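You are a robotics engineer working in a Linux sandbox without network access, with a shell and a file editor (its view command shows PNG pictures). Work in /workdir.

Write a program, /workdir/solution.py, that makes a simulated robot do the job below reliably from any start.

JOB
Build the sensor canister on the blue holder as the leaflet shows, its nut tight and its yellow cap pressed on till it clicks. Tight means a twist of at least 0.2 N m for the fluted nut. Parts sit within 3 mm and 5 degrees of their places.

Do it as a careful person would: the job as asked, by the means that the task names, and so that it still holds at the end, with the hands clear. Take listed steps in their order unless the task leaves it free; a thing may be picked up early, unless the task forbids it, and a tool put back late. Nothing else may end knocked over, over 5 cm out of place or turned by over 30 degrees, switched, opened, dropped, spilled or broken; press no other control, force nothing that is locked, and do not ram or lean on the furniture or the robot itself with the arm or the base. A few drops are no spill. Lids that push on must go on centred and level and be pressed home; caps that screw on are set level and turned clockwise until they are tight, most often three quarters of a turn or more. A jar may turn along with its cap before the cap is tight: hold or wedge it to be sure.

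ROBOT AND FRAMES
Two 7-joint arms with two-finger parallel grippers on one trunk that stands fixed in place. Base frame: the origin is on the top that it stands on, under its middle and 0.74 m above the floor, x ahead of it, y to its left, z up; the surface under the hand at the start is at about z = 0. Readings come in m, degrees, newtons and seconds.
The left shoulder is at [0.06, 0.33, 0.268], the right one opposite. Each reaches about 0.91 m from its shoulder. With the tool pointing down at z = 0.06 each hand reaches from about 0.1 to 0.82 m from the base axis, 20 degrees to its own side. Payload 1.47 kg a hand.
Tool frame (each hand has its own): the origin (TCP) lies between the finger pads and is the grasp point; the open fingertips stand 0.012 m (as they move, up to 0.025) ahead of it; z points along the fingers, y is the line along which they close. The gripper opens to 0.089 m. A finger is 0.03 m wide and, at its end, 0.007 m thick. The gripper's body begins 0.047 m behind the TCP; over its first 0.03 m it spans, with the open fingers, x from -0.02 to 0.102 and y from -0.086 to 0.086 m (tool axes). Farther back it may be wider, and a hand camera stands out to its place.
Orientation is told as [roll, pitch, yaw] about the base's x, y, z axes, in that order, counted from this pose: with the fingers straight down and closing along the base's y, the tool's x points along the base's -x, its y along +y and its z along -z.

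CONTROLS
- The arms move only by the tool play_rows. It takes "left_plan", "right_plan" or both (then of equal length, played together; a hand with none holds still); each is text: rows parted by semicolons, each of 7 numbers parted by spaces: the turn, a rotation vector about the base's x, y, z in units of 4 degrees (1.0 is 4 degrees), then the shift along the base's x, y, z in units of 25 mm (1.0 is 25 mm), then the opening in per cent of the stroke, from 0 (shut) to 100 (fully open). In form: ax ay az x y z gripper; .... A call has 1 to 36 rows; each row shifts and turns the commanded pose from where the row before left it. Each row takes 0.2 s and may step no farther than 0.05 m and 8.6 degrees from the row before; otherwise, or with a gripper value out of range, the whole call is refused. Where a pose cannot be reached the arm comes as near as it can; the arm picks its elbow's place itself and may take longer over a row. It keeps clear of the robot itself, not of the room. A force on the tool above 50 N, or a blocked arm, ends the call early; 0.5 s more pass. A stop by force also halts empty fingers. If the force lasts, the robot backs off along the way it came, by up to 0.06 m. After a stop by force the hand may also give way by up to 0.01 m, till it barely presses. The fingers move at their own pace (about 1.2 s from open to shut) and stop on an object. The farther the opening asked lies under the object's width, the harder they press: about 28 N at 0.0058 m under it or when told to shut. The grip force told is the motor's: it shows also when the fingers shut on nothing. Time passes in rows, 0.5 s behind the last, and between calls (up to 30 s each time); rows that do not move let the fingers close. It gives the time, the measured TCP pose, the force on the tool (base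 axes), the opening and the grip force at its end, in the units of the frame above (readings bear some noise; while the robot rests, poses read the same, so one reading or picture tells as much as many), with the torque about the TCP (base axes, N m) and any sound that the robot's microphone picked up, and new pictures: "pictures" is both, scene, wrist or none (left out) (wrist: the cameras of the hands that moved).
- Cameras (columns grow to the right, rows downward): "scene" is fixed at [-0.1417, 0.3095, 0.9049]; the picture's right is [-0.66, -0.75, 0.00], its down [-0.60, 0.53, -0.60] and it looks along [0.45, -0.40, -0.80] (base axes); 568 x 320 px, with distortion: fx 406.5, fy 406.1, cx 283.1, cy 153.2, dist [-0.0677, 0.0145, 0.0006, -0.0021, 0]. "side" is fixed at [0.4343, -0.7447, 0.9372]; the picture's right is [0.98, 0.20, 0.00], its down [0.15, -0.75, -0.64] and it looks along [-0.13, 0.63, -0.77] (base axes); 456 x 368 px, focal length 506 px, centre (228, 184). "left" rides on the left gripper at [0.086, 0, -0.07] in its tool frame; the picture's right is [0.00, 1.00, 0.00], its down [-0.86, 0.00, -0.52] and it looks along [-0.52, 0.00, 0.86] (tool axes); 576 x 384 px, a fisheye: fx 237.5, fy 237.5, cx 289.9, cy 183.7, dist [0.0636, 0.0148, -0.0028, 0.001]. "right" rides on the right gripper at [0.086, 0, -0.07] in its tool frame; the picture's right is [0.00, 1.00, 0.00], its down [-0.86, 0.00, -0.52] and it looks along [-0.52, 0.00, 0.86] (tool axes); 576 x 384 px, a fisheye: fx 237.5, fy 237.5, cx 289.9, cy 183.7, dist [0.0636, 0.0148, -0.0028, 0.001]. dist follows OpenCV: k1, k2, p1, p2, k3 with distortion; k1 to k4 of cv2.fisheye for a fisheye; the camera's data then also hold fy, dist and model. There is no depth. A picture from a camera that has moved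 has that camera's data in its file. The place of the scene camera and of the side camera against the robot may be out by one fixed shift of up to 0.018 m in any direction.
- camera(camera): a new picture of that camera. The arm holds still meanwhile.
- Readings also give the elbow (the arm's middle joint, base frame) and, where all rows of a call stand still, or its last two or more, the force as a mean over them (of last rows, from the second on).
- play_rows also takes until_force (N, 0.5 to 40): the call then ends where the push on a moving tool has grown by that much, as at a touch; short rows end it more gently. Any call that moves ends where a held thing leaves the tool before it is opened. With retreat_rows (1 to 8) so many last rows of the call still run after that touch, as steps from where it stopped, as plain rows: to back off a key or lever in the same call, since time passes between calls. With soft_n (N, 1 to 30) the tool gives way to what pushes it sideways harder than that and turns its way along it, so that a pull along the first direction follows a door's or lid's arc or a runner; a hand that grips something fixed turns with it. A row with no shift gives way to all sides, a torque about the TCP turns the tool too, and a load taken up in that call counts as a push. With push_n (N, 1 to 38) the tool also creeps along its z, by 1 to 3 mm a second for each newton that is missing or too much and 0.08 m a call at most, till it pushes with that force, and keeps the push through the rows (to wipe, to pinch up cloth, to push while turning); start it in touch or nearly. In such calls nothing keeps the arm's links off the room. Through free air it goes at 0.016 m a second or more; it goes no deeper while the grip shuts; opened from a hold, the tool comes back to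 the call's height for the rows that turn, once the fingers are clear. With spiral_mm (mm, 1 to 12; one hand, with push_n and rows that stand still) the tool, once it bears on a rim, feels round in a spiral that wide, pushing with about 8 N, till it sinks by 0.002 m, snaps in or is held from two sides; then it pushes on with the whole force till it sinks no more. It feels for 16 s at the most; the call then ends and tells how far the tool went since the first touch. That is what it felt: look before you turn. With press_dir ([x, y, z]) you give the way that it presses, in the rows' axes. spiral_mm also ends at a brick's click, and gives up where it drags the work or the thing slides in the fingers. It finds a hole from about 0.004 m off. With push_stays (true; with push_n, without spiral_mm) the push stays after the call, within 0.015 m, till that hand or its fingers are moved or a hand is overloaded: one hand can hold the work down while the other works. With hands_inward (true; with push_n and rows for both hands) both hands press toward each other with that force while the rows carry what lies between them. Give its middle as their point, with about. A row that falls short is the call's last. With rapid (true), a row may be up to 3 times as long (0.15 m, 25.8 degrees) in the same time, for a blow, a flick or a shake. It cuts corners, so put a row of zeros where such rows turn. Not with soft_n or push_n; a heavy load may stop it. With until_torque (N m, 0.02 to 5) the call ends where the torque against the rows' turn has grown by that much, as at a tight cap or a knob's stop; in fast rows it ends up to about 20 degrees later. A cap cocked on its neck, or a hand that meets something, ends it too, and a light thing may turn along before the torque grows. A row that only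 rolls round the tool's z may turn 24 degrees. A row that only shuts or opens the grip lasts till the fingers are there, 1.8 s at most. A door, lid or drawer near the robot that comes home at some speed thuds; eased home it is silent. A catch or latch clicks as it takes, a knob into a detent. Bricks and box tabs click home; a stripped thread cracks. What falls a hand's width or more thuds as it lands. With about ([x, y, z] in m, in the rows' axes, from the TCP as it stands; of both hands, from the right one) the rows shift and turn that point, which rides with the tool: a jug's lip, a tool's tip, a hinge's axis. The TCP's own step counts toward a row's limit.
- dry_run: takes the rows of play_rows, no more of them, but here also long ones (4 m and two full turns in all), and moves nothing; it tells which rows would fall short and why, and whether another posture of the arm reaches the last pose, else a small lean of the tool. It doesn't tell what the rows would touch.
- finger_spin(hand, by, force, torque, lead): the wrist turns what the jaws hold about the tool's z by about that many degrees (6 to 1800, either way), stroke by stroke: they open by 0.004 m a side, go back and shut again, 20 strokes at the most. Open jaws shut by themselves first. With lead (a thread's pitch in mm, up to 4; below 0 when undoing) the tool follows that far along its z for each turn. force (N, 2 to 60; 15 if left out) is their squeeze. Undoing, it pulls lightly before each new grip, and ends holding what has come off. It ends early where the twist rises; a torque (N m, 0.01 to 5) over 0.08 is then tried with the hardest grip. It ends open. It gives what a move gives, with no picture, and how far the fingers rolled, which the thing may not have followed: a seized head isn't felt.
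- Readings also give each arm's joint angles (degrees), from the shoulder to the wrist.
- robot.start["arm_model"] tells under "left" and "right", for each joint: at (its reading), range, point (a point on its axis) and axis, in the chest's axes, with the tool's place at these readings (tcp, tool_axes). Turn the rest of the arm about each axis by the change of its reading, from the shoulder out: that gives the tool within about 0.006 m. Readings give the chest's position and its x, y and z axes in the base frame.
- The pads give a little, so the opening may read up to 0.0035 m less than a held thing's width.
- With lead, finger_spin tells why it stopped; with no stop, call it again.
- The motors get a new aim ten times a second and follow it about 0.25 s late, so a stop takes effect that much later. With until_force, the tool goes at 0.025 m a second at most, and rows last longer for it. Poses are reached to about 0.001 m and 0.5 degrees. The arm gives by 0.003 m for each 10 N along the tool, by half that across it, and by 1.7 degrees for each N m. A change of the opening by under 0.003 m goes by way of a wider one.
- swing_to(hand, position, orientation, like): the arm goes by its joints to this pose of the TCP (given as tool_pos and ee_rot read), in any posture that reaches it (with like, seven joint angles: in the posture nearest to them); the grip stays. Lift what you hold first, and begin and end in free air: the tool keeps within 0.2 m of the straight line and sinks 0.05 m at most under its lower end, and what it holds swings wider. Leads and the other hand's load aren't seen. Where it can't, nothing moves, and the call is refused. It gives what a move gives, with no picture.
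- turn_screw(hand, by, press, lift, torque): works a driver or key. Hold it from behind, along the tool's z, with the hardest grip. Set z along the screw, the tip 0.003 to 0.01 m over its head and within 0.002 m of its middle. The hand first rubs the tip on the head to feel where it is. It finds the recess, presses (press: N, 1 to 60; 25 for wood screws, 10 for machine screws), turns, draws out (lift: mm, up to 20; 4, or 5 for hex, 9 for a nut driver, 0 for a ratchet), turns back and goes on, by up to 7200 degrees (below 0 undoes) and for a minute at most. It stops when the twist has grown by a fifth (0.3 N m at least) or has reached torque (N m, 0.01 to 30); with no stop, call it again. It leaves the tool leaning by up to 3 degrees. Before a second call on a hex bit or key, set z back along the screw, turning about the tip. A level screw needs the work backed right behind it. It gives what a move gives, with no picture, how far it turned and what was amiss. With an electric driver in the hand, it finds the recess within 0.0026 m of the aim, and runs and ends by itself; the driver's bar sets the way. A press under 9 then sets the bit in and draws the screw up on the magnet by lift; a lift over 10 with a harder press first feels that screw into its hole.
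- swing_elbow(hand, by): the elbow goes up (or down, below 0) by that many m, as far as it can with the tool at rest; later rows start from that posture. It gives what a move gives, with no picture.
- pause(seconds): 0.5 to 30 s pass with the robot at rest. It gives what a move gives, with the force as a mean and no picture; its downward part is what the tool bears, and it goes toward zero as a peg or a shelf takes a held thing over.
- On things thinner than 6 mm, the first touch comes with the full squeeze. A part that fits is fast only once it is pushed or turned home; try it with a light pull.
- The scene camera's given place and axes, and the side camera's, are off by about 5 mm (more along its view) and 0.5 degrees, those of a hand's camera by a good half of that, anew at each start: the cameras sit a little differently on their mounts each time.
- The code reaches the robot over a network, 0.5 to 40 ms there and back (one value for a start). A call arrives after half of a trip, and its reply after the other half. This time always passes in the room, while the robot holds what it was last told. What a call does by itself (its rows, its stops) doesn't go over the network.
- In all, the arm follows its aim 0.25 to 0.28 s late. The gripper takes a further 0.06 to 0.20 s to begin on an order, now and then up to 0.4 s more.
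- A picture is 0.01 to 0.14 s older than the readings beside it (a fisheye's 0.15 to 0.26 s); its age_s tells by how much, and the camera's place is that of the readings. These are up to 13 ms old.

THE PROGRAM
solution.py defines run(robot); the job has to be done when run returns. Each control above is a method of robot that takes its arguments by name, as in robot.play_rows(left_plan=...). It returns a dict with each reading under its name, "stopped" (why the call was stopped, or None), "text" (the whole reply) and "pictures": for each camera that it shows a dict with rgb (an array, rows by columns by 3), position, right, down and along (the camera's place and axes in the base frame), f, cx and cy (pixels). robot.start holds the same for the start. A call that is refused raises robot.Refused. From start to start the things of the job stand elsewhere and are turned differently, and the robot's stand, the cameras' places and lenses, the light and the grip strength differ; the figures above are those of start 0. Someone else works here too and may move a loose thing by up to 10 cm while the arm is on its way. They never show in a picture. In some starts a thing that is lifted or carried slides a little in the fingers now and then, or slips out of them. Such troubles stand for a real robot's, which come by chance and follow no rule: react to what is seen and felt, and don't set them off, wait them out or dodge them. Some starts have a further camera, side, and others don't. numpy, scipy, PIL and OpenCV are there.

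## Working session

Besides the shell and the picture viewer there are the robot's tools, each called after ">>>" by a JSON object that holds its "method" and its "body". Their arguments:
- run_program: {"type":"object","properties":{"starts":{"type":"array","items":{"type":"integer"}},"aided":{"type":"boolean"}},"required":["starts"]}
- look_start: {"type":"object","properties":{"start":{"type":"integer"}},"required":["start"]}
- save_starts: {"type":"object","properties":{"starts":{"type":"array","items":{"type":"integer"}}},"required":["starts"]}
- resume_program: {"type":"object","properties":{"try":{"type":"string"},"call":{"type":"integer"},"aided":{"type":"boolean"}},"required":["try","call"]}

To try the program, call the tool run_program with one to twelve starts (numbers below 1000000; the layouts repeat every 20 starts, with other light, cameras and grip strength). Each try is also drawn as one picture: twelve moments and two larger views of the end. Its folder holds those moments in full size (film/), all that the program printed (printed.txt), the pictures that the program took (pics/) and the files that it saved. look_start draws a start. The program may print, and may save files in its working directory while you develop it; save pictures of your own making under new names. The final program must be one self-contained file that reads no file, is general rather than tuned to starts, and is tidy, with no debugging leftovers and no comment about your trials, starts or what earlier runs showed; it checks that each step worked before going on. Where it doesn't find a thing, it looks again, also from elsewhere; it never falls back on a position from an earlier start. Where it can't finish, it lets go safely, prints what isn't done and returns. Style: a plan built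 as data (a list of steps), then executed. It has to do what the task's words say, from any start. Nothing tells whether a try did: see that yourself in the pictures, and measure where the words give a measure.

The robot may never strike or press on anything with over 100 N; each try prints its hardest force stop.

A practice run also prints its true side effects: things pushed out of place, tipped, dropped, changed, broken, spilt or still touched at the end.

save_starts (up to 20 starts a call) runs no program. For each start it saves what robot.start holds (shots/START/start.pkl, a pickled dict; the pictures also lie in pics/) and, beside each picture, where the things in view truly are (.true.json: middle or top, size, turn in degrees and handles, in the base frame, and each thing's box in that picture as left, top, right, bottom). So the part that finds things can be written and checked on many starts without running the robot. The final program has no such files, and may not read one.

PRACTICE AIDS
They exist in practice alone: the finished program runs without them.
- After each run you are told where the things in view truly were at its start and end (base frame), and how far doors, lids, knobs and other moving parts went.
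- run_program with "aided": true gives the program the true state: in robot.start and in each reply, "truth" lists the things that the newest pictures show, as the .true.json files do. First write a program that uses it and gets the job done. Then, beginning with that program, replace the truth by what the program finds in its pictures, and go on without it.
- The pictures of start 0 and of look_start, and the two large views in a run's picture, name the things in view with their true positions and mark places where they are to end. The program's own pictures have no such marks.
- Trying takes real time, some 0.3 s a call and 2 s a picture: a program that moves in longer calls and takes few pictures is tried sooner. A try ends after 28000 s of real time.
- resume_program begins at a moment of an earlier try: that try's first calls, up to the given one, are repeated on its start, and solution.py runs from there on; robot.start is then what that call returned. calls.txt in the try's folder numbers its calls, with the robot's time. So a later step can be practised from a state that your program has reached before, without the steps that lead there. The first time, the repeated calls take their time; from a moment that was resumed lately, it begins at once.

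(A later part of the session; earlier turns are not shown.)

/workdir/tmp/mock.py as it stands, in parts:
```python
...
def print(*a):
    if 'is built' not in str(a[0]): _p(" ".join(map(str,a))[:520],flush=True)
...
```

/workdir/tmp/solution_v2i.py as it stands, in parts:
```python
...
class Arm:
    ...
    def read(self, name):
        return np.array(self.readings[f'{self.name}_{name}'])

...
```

>>> {"method": "run_program", "body": {"starts": [130,131,132,133,134,135,138,139,146,157]}}

```text
start 130: the program ran to its end; ended at 664 s after 311 calls; force stops 0; side effects: none; picture: runs/033_start130/film.png
truly, at the start (base frame, m): canister foot middle [0.318, 0.115, 0.079], turned -134.0 degrees; ballast disc middle [0.201, 0.026, 0.006], turned -5.0 degrees; ballast disc middle [0.313, 0.232, 0.006], turned -135.0 degrees; nylon spacer middle [0.15, -0.165, 0.005], turned 153.0 degrees; ring battery middle [0.4, 0.273, 0.007], turned 122.0 degrees; logger board middle [0.267, 0.299, 0.006], turned 47.0 degrees; force stave middle [0.342, -0.2, 0.054], turned -90.0 degrees; force stave middle [0.342, -0.255, 0.054], turned -90.0 degrees; force stave middle [0.342, -0.31, 0.054], turned -90.0 degrees; force stave middle [0.402, -0.2, 0.054], turned -90.0 degrees; force stave middle [0.402, -0.255, 0.054], turned -90.0 degrees; force stave middle [0.402, -0.31, 0.054], turned -90.0 degrees; canister lid middle [0.152, 0.118, 0.012], turned -127.0 degrees; fluted nut middle [0.407, -0.048, 0.008], turned -96.0 degrees; marker cap middle [0.249, -0.301, 0.008], turned -76.0 degrees; leaflet middle [0.578, -0.059, 0.133], turned -90.0 degrees
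truly, at the end (base frame, m): canister foot middle [0.307, -0.05, 0.085], turned -152.0 degrees; ballast disc middle [0.307, -0.049, 0.04], turned -8.0 degrees; ballast disc middle [0.307, -0.05, 0.052], turned -141.0 degrees; nylon spacer middle [0.307, -0.05, 0.063], turned 139.0 degrees; ring battery middle [0.307, -0.05, 0.075], turned 49.0 degrees; logger board middle [0.307, -0.05, 0.088], turned 35.0 degrees; force stave middle [0.319, -0.073, 0.068], turned 28.0 degrees; force stave middle [0.293, -0.072, 0.068], turned -32.0 degrees; force stave middle [0.332, -0.051, 0.068], turned 88.0 degrees; force stave middle [0.295, -0.027, 0.068], turned -152.0 degrees; force stave middle [0.281, -0.049, 0.068], turned -92.0 degrees; force stave middle [0.321, -0.028, 0.068], turned 148.0 degrees; canister lid middle [0.307, -0.05, 0.122], turned -120.0 degrees; fluted nut middle [0.307, -0.05, 0.142], turned -131.0 degrees; marker cap middle [0.307, -0.05, 0.163], turned -64.0 degrees; leaflet middle [0.578, -0.059, 0.133], turned -90.0 degrees
thread on the battery: the battery is no longer where it was
The canister is built.

start 131: the program ran to its end; ended at 557 s after 275 calls; force stops 0; side effects: none; picture: runs/033_start131/film.png
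truly, at the start (base frame, m): canister foot middle [0.328, -0.197, 0.079], turned -132.0 degrees; ballast disc middle [0.209, -0.119, 0.006], turned 171.0 degrees; ballast disc middle [0.097, -0.169, 0.006], turned -142.0 degrees; nylon spacer middle [0.425, -0.309, 0.005], turned 0.0 degrees; ring battery middle [0.349, -0.117, 0.007], turned -145.0 degrees; logger board middle [0.413, -0.091, 0.006], turned 30.0 degrees; force stave middle [0.56, -0.288, 0.054], turned -45.0 degrees; force stave middle [0.599, -0.327, 0.054], turned -45.0 degrees; force stave middle [0.638, -0.366, 0.054], turned -45.0 degrees; force stave middle [0.602, -0.246, 0.054], turned -45.0 degrees; force stave middle [0.641, -0.285, 0.054], turned -45.0 degrees; force stave middle [0.68, -0.324, 0.054], turned -45.0 degrees; canister lid middle [0.452, -0.462, 0.012], turned -57.0 degrees; fluted nut middle [0.487, -0.566, 0.008], turned 42.0 degrees; marker cap middle [0.457, -0.351, 0.008], turned -131.0 degrees; leaflet middle [0.546, 0.03, 0.133], turned -42.0 degrees
truly, at the end (base frame, m): canister foot middle [0.429, -0.207, 0.085], turned -104.0 degrees; ballast disc middle [0.429, -0.208, 0.04], turned 137.0 degrees; ballast disc middle [0.43, -0.208, 0.052], turned -146.0 degrees; nylon spacer middle [0.429, -0.207, 0.063], turned -4.0 degrees; ring battery middle [0.429, -0.207, 0.075], turned -150.0 degrees; logger board middle [0.429, -0.208, 0.088], turned 23.0 degrees; force stave middle [0.436, -0.233, 0.068], turned 16.0 degrees; force stave middle [0.454, -0.214, 0.068], turned 76.0 degrees; force stave middle [0.422, -0.183, 0.068], turned -164.0 degrees; force stave middle [0.447, -0.189, 0.068], turned 136.0 degrees; force stave middle [0.411, -0.226, 0.068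], turned -44.0 degrees; force stave middle [0.405, -0.202, 0.068], turned -104.0 degrees; canister lid middle [0.43, -0.208, 0.122], turned -51.0 degrees; fluted nut middle [0.429, -0.207, 0.142], turned 47.0 degrees; marker cap middle [0.429, -0.208, 0.164], turned -131.0 degrees; leaflet middle [0.546, 0.03, 0.133], turned -42.0 degrees
The canister is built.

start 132: the program ran to its end; ended at 593 s after 279 calls; force stops 0; side effects: none; picture: runs/033_start132/film.png
truly, at the start (base frame, m): canister foot middle [0.363, -0.12, 0.079], turned 89.0 degrees; ballast disc middle [0.439, -0.337, 0.006], turned 102.0 degrees; ballast disc middle [0.207, -0.089, 0.006], turned -3.0 degrees; nylon spacer middle [0.271, 0.046, 0.005], turned 43.0 degrees; ring battery middle [0.518, -0.136, 0.007], turned 93.0 degrees; logger board middle [0.302, -0.265, 0.006], turned -144.0 degrees; force stave middle [0.56, -0.288, 0.054], turned -45.0 degrees; force stave middle [0.599, -0.327, 0.054], turned -45.0 degrees; force stave middle [0.638, -0.366, 0.054], turned -45.0 degrees; force stave middle [0.602, -0.246, 0.054], turned -45.0 degrees; force stave middle [0.641, -0.285, 0.054], turned -45.0 degrees; force stave middle [0.68, -0.324, 0.054], turned -45.0 degrees; canister lid middle [0.536, -0.487, 0.012], turned -93.0 degrees; fluted nut middle [0.521, -0.354, 0.008], turned 20.0 degrees; marker cap middle [0.409, -0.397, 0.008], turned -15.0 degrees; leaflet middle [0.596, 0.005, 0.133], turned -43.0 degrees
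truly, at the end (base frame, m): canister foot middle [0.429, -0.207, 0.085], turned 76.0 degrees; ballast disc middle [0.429, -0.207, 0.052], turned 89.0 degrees; ballast disc middle [0.429, -0.207, 0.04], turned 23.0 degrees; nylon spacer middle [0.429, -0.207, 0.063], turned 44.0 degrees; ring battery middle [0.429, -0.207, 0.075], turned 89.0 degrees; logger board middle [0.429, -0.207, 0.088], turned -133.0 degrees; force stave middle [0.436, -0.232, 0.068], turned 16.0 degrees; force stave middle [0.454, -0.214, 0.068], turned 76.0 degrees; force stave middle [0.422, -0.182, 0.068], turned -164.0 degrees; force stave middle [0.447, -0.189, 0.068], turned 136.0 degrees; force stave middle [0.411, -0.226, 0.068], turned -44.0 degrees; force stave middle [0.404, -0.201, 0.068], turned -104.0 degrees; canister lid middle [0.429, -0.208, 0.122], turned -94.0 degrees; fluted nut middle [0.429, -0.207, 0.142], turned -13.0 degrees; marker cap middle [0.429, -0.207, 0.164], turned -15.0 degrees; leaflet middle [0.596, 0.005, 0.133], turned -43.0 degrees
The canister is built.

start 133: the program ran to its end; ended at 631 s after 306 calls; force stops 0; side effects: none; picture: runs/033_start133/film.png
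truly, at the start (base frame, m): canister foot middle [0.253, 0.077, 0.079], turned -41.0 degrees; ballast disc middle [0.409, 0.162, 0.006], turned 143.0 degrees; ballast disc middle [0.206, 0.231, 0.006], turned 155.0 degrees; nylon spacer middle [0.407, -0.268, 0.005], turned 24.0 degrees; ring battery middle [0.176, -0.055, 0.007], turned -145.0 degrees; logger board middle [0.388, -0.126, 0.006], turned 150.0 degrees; force stave middle [0.292, -0.25, 0.054], turned -90.0 degrees; force stave middle [0.292, -0.305, 0.054], turned -90.0 degrees; force stave middle [0.292, -0.36, 0.054], turned -90.0 degrees; force stave middle [0.352, -0.25, 0.054], turned -90.0 degrees; force stave middle [0.352, -0.305, 0.054], turned -90.0 degrees; force stave middle [0.352, -0.36, 0.054], turned -90.0 degrees; canister lid middle [0.152, -0.149, 0.012], turned -102.0 degrees; fluted nut middle [0.217, -0.322, 0.008], turned 132.0 degrees; marker cap middle [0.195, -0.388, 0.008], turned 159.0 degrees; tennis ball middle [0.287, -0.557, 0.037], turned -113.0 degrees
truly, at the end (base frame, m): canister foot middle [0.257, -0.1, 0.085], turned -91.0 degrees; ballast disc middle [0.257, -0.1, 0.052], turned 53.0 degrees; ballast disc middle [0.257, -0.099, 0.04], turned 159.0 degrees; nylon spacer middle [0.257, -0.099, 0.063], turned 33.0 degrees; ring battery middle [0.257, -0.099, 0.075], turned -147.0 degrees; logger board middle [0.257, -0.099, 0.088], turned 141.0 degrees; force stave middle [0.27, -0.078, 0.068], turned 149.0 degrees; force stave middle [0.27, -0.122, 0.068], turned 29.0 degrees; force stave middle [0.283, -0.1, 0.068], turned 90.0 degrees; force stave middle [0.231, -0.1, 0.068], turned -91.0 degrees; force stave middle [0.245, -0.078, 0.068], turned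 -151.0 degrees; force stave middle [0.244, -0.122, 0.068], turned -31.0 degrees; canister lid middle [0.257, -0.1, 0.122], turned -94.0 degrees; fluted nut middle [0.257, -0.1, 0.142], turned 104.0 degrees; marker cap middle [0.257, -0.1, 0.164], turned 138.0 degrees; leaflet middle [0.536, -0.1, 0.133], turned -90.0 degrees
thread on the second ballast disc: the ballast disc is no longer where it was
The canister is built.

start 134: the program ran to its end; ended at 650 s after 312 calls; force stops 0; side effects: none; picture: runs/033_start134/film.png
truly, at the start (base frame, m): canister foot middle [0.221, 0.202, 0.079], turned 106.0 degrees; ballast disc middle [0.316, 0.144, 0.006], turned 52.0 degrees; ballast disc middle [0.423, -0.125, 0.006], turned 63.0 degrees; nylon spacer middle [0.375, -0.055, 0.005], turned -108.0 degrees; ring battery middle [0.412, 0.02, 0.007], turned -113.0 degrees; logger board middle [0.137, 0.01, 0.006], turned 53.0 degrees; force stave middle [0.342, -0.25, 0.054], turned -90.0 degrees; force stave middle [0.342, -0.305, 0.054], turned -90.0 degrees; force stave middle [0.342, -0.36, 0.054], turned -90.0 degrees; force stave middle [0.402, -0.25, 0.054], turned -90.0 degrees; force stave middle [0.402, -0.305, 0.054], turned -90.0 degrees; force stave middle [0.402, -0.36, 0.054], turned -90.0 degrees; canister lid middle [0.223, -0.128, 0.012], turned -74.0 degrees; fluted nut middle [0.223, -0.391, 0.008], turned -28.0 degrees; marker cap middle [0.145, -0.248, 0.008], turned -25.0 degrees; leaflet middle [0.586, -0.1, 0.133], turned -90.0 degrees
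truly, at the end (base frame, m): canister foot middle [0.307, -0.1, 0.085], turned 89.0 degrees; ballast disc middle [0.307, -0.1, 0.052], turned 46.0 degrees; ballast disc middle [0.307, -0.1, 0.04], turned 55.0 degrees; nylon spacer middle [0.307, -0.1, 0.063], turned -112.0 degrees; ring battery middle [0.307, -0.101, 0.075], turned -116.0 degrees; logger board middle [0.307, -0.101, 0.088], turned 52.0 degrees; force stave middle [0.321, -0.078, 0.068], turned 149.0 degrees; force stave middle [0.319, -0.123, 0.068], turned 28.0 degrees; force stave middle [0.332, -0.101, 0.068], turned 89.0 degrees; force stave middle [0.294, -0.078, 0.068], turned -151.0 degrees; force stave middle [0.294, -0.122, 0.068], turned -32.0 degrees; force stave middle [0.281, -0.1, 0.068], turned -91.0 degrees; canister lid middle [0.307, -0.101, 0.122], turned -66.0 degrees; fluted nut middle [0.307, -0.1, 0.142], turned -65.0 degrees; marker cap middle [0.307, -0.1, 0.163], turned -45.0 degrees; leaflet middle [0.586, -0.1, 0.133], turned -90.0 degrees
thread on the logger board: the logger board is no longer where it was
The canister is built.

start 135: the program ran to its end; ended at 607 s after 280 calls; force stops 0; side effects: none; picture: runs/033_start135/film.png
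truly, at the start (base frame, m): canister foot middle [0.167, -0.062, 0.079], turned 116.0 degrees; ballast disc middle [0.183, 0.192, 0.006], turned -2.0 degrees; ballast disc middle [0.42, 0.005, 0.006], turned 166.0 degrees; nylon spacer middle [0.286, 0.05, 0.005], turned 162.0 degrees; ring battery middle [0.442, -0.103, 0.007], turned 73.0 degrees; logger board middle [0.327, -0.2, 0.006], turned -73.0 degrees; force stave middle [0.392, -0.25, 0.054], turned -90.0 degrees; force stave middle [0.392, -0.305, 0.054], turned -90.0 degrees; force stave middle [0.392, -0.36, 0.054], turned -90.0 degrees; force stave middle [0.452, -0.25, 0.054], turned -90.0 degrees; force stave middle [0.452, -0.305, 0.054], turned -90.0 degrees; force stave middle [0.452, -0.36, 0.054], turned -90.0 degrees; canister lid middle [0.183, -0.183, 0.012], turned 107.0 degrees; fluted nut middle [0.26, -0.314, 0.008], turned -175.0 degrees; marker cap middle [0.518, -0.393, 0.008], turned 47.0 degrees; leaflet middle [0.623, -0.106, 0.133], turned -90.0 degrees
truly, at the end (base frame, m): canister foot middle [0.357, -0.1, 0.085], turned 88.0 degrees; ballast disc middle [0.357, -0.1, 0.04], turned 29.0 degrees; ballast disc middle [0.357, -0.1, 0.052], turned 166.0 degrees; nylon spacer middle [0.357, -0.1, 0.063], turned 166.0 degrees; ring battery middle [0.357, -0.1, 0.075], turned 76.0 degrees; logger board middle [0.357, -0.1, 0.088], turned -72.0 degrees; force stave middle [0.371, -0.078, 0.068], turned 148.0 degrees; force stave middle [0.383, -0.101, 0.068], turned 87.0 degrees; force stave middle [0.369, -0.122, 0.068], turned 28.0 degrees; force stave middle [0.345, -0.077, 0.068], turned -152.0 degrees; force stave middle [0.343, -0.122, 0.068], turned -32.0 degrees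; force stave middle [0.332, -0.099, 0.068], turned -92.0 degrees; canister lid middle [0.357, -0.1, 0.122], turned 111.0 degrees; fluted nut middle [0.357, -0.1, 0.142], turned 151.0 degrees; marker cap middle [0.357, -0.1, 0.163], turned 43.0 degrees; leaflet middle [0.623, -0.106, 0.133], turned -90.0 degrees
The canister is built.

start 138: the program ran to its end; ended at 593 s after 283 calls; force stops 0; side effects: none; picture: runs/033_start138/film.png
truly, at the start (base frame, m): canister foot middle [0.149, 0.114, 0.079], turned -35.0 degrees; ballast disc middle [0.303, 0.003, 0.006], turned 122.0 degrees; ballast disc middle [0.07, -0.215, 0.006], turned -86.0 degrees; nylon spacer middle [0.279, 0.076, 0.005], turned 132.0 degrees; ring battery middle [0.241, -0.204, 0.007], turned -89.0 degrees; logger board middle [0.191, -0.099, 0.006], turned 30.0 degrees; force stave middle [0.489, -0.218, 0.054], turned -45.0 degrees; force stave middle [0.528, -0.257, 0.054], turned -45.0 degrees; force stave middle [0.567, -0.295, 0.054], turned -45.0 degrees; force stave middle [0.532, -0.175, 0.054], turned -45.0 degrees; force stave middle [0.571, -0.214, 0.054], turned -45.0 degrees; force stave middle [0.61, -0.253, 0.054], turned -45.0 degrees; canister lid middle [0.375, -0.464, 0.012], turned -87.0 degrees; fluted nut middle [0.318, -0.238, 0.008], turned -73.0 degrees; marker cap middle [0.276, -0.153, 0.008], turned 23.0 degrees; leaflet middle [0.56, -0.002, 0.133], turned -47.0 degrees
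truly, at the end (base frame, m): canister foot middle [0.358, -0.136, 0.085], turned -46.0 degrees; ballast disc middle [0.358, -0.136, 0.04], turned 121.0 degrees; ballast disc middle [0.359, -0.136, 0.052], turned -86.0 degrees; nylon spacer middle [0.359, -0.136, 0.063], turned 126.0 degrees; ring battery middle [0.358, -0.136, 0.075], turned -88.0 degrees; logger board middle [0.358, -0.136, 0.088], turned 33.0 degrees; force stave middle [0.377, -0.119, 0.068], turned 134.0 degrees; force stave middle [0.383, -0.144, 0.068], turned 74.0 degrees; force stave middle [0.353, -0.112, 0.068], turned -167.0 degrees; force stave middle [0.364, -0.162, 0.068], turned 13.0 degrees; force stave middle [0.334, -0.13, 0.068], turned -106.0 degrees; force stave middle [0.34, -0.154, 0.068], turned -46.0 degrees; canister lid middle [0.359, -0.137, 0.122], turned -89.0 degrees; fluted nut middle [0.358, -0.136, 0.142], turned -101.0 degrees; marker cap middle [0.358, -0.136, 0.163], turned 13.0 degrees; leaflet middle [0.56, -0.002, 0.133], turned -47.0 degrees
The canister is built.

start 139: the program ran to its end; ended at 621 s after 282 calls; force stops 0; side effects: none; picture: runs/033_start139/film.png
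truly, at the start (base frame, m): canister foot middle [0.223, 0.057, 0.079], turned 62.0 degrees; ballast disc middle [0.409, 0.142, 0.006], turned -13.0 degrees; ballast disc middle [0.252, 0.175, 0.006], turned 73.0 degrees; nylon spacer middle [0.252, -0.142, 0.005], turned 18.0 degrees; ring battery middle [0.326, 0.039, 0.007], turned 12.0 degrees; logger board middle [0.409, -0.039, 0.006], turned -11.0 degrees; force stave middle [0.342, -0.2, 0.054], turned -90.0 degrees; force stave middle [0.342, -0.255, 0.054], turned -90.0 degrees; force stave middle [0.342, -0.31, 0.054], turned -90.0 degrees; force stave middle [0.402, -0.2, 0.054], turned -90.0 degrees; force stave middle [0.402, -0.255, 0.054], turned -90.0 degrees; force stave middle [0.402, -0.31, 0.054], turned -90.0 degrees; canister lid middle [0.467, -0.385, 0.012], turned 125.0 degrees; fluted nut middle [0.184, -0.242, 0.008], turned 59.0 degrees; marker cap middle [0.21, -0.071, 0.008], turned 21.0 degrees; leaflet middle [0.573, -0.039, 0.133], turned -89.0 degrees
truly, at the end (base frame, m): canister foot middle [0.307, -0.05, 0.085], turned 30.0 degrees; ballast disc middle [0.308, -0.05, 0.04], turned -13.0 degrees; ballast disc middle [0.307, -0.05, 0.052], turned 78.0 degrees; nylon spacer middle [0.307, -0.05, 0.063], turned 33.0 degrees; ring battery middle [0.307, -0.05, 0.075], turned 14.0 degrees; logger board middle [0.307, -0.05, 0.088], turned -6.0 degrees; force stave middle [0.32, -0.072, 0.068], turned 29.0 degrees; force stave middle [0.294, -0.072, 0.068], turned -31.0 degrees; force stave middle [0.333, -0.05, 0.068], turned 89.0 degrees; force stave middle [0.294, -0.027, 0.068], turned -150.0 degrees; force stave middle [0.281, -0.05, 0.068], turned -91.0 degrees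; force stave middle [0.32, -0.028, 0.068], turned 150.0 degrees; canister lid middle [0.307, -0.05, 0.122], turned 151.0 degrees; fluted nut middle [0.307, -0.05, 0.142], turned 25.0 degrees; marker cap middle [0.307, -0.05, 0.163], turned -58.0 degrees; leaflet middle [0.573, -0.039, 0.133], turned -89.0 degrees
The canister is built.

start 146: the program ran to its end; ended at 640 s after 307 calls; force stops 0; side effects: none; picture: runs/033_start146/film.png
truly, at the start (base frame, m): canister foot middle [0.206, 0.297, 0.079], turned 122.0 degrees; ballast disc middle [0.437, 0.003, 0.006], turned -79.0 degrees; ballast disc middle [0.292, 0.135, 0.006], turned 84.0 degrees; nylon spacer middle [0.395, 0.097, 0.005], turned 35.0 degrees; ring battery middle [0.445, -0.067, 0.007], turned 179.0 degrees; logger board middle [0.254, 0.047, 0.006], turned 65.0 degrees; force stave middle [0.392, -0.15, 0.054], turned -90.0 degrees; force stave middle [0.392, -0.205, 0.054], turned -90.0 degrees; force stave middle [0.392, -0.26, 0.054], turned -90.0 degrees; force stave middle [0.452, -0.15, 0.054], turned -90.0 degrees; force stave middle [0.452, -0.205, 0.054], turned -90.0 degrees; force stave middle [0.452, -0.26, 0.054], turned -90.0 degrees; canister lid middle [0.147, 0.001, 0.012], turned 95.0 degrees; fluted nut middle [0.229, -0.082, 0.008], turned 126.0 degrees; marker cap middle [0.461, -0.317, 0.008], turned 95.0 degrees; leaflet middle [0.599, -0.057, 0.133], turned -87.0 degrees
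truly, at the end (base frame, m): canister foot middle [0.357, -0.001, 0.085], turned 90.0 degrees; ballast disc middle [0.357, 0.0, 0.052], turned -71.0 degrees; ballast disc middle [0.357, -0.001, 0.04], turned 87.0 degrees; nylon spacer middle [0.357, -0.001, 0.063], turned 33.0 degrees; ring battery middle [0.357, -0.001, 0.075], turned 160.0 degrees; logger board middle [0.357, 0.0, 0.088], turned 72.0 degrees; force stave middle [0.383, -0.001, 0.068], turned 90.0 degrees; force stave middle [0.37, 0.022, 0.068], turned 150.0 degrees; force stave middle [0.344, 0.022, 0.068], turned -150.0 degrees; force stave middle [0.332, 0.0, 0.068], turned -90.0 degrees; force stave middle [0.344, -0.023, 0.068], turned -31.0 degrees; force stave middle [0.37, -0.023, 0.068], turned 30.0 degrees; canister lid middle [0.357, 0.0, 0.122], turned 89.0 degrees; fluted nut middle [0.357, -0.001, 0.142], turned 97.0 degrees; marker cap middle [0.357, -0.001, 0.163], turned 63.0 degrees; leaflet middle [0.599, -0.057, 0.133], turned -87.0 degrees
thread on the battery: the battery slipped out of the fingers
The canister is built.

start 157: the program ran to its end; ended at 677 s after 311 calls; force stops 0; side effects: none; picture: runs/033_start157/film.png
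truly, at the start (base frame, m): canister foot middle [0.174, 0.247, 0.079], turned 90.0 degrees; ballast disc middle [0.266, 0.209, 0.006], turned 88.0 degrees; ballast disc middle [0.275, -0.011, 0.006], turned 105.0 degrees; nylon spacer middle [0.419, 0.021, 0.005], turned -86.0 degrees; ring battery middle [0.435, -0.106, 0.007], turned -104.0 degrees; logger board middle [0.406, 0.1, 0.006], turned 126.0 degrees; force stave middle [0.392, -0.2, 0.054], turned -90.0 degrees; force stave middle [0.392, -0.255, 0.054], turned -90.0 degrees; force stave middle [0.392, -0.31, 0.054], turned -90.0 degrees; force stave middle [0.452, -0.2, 0.054], turned -90.0 degrees; force stave middle [0.452, -0.255, 0.054], turned -90.0 degrees; force stave middle [0.452, -0.31, 0.054], turned -90.0 degrees; canister lid middle [0.242, -0.228, 0.012], turned -11.0 degrees; fluted nut middle [0.209, -0.055, 0.008], turned -123.0 degrees; marker cap middle [0.533, -0.381, 0.008], turned 53.0 degrees; tennis ball middle [0.307, -0.41, 0.037], turned -59.0 degrees
truly, at the end (base frame, m): canister foot middle [0.357, -0.05, 0.085], turned 88.0 degrees; ballast disc middle [0.357, -0.05, 0.052], turned 76.0 degrees; ballast disc middle [0.357, -0.05, 0.04], turned 101.0 degrees; nylon spacer middle [0.357, -0.05, 0.063], turned -86.0 degrees; ring battery middle [0.357, -0.05, 0.075], turned -112.0 degrees; logger board middle [0.357, -0.05, 0.088], turned 122.0 degrees; force stave middle [0.383, -0.051, 0.068], turned 87.0 degrees; force stave middle [0.345, -0.027, 0.068], turned -152.0 degrees; force stave middle [0.371, -0.028, 0.068], turned 147.0 degrees; force stave middle [0.332, -0.049, 0.068], turned -92.0 degrees; force stave middle [0.343, -0.072, 0.068], turned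 -32.0 degrees; force stave middle [0.369, -0.073, 0.068], turned 27.0 degrees; canister lid middle [0.357, -0.051, 0.122], turned -24.0 degrees; fluted nut middle [0.357, -0.05, 0.142], turned -161.0 degrees; marker cap middle [0.357, -0.05, 0.163], turned 78.0 degrees; leaflet middle [0.624, -0.043, 0.133], turned -89.0 degrees
put the lid on: the lid slipped out of the fingers
The canister is built.
```

```bash
cd /workdir; md5sum solution.py tmp/solution_v2i.py; head -32 solution.py; grep -n "#" solution.py | grep -v -- "# ----" | head; grep -nE "open\(|pickle|truth|imwrite|np\.save|np\.load|time\.sleep" solution.py; grep -n "print(" solution.py; cat runs/03[23]_*/printed.txt | sed 's/^.*: //' | sort | uniq -c; python - <<'E'
import ast,re
s=open('/workdir/solution.py').read(); t=ast.parse(s)
names=[n.name for n in ast.walk(t) if isinstance(n,(ast.FunctionDef,ast.ClassDef))]+[a.asname or a.name for n in t.body if isinstance(n,(ast.Import,ast.ImportFrom)) for a in n.names]+[x.id for n in t.body if isinstance(n,ast.Assign) for x in ast.walk(n.targets[0]) if isinstance(x,ast.Name)]
print('unused:',[n for n in set(names) if len(re.findall(r'\b'+re.escape(n)+r'\b',s))<2])
E
```

```text
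3992f61665ecaa4bdf66143dda7a850f  solution.py
3992f61665ecaa4bdf66143dda7a850f  tmp/solution_v2i.py
"""Builds the sensor canister on its holder with two arms and their hand cameras.

Lengths are in metres and angles in degrees unless a name says otherwise.
"""
import re
from collections import namedtuple
from contextlib import contextmanager, suppress
from copy import copy
from functools import lru_cache
from itertools import product

import cv2
import numpy as np
from scipy import ndimage
from scipy.optimize import least_squares
from scipy.spatial.transform import Rotation

cv2.setNumThreads(1)

MM = 1e-3
UP = np.array([0.0, 0.0, 1.0])
FINGERS_DOWN = np.diag([-1.0, 1.0, -1.0])


class Trouble(Exception):
    """A step cannot be finished."""


# ---------------------------------------------------------------- geometry

def vec(*values):
    return np.array(values, float)
2066:                print(f'{step.title}: {trouble}')
2106:            print('Not done: ' + '; '.join(rest.title for rest in PLAN[index:]))
2108:    print('The canister is built.')
     22 The canister is built.
      2 the ballast disc is no longer where it was
      1 the battery is no longer where it was
      1 the battery slipped out of the fingers
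      1 the cap is no longer where it was
      1 the lid slipped out of the fingers
      1 the logger board is no longer where it was
unused: ['__matmul__']
```

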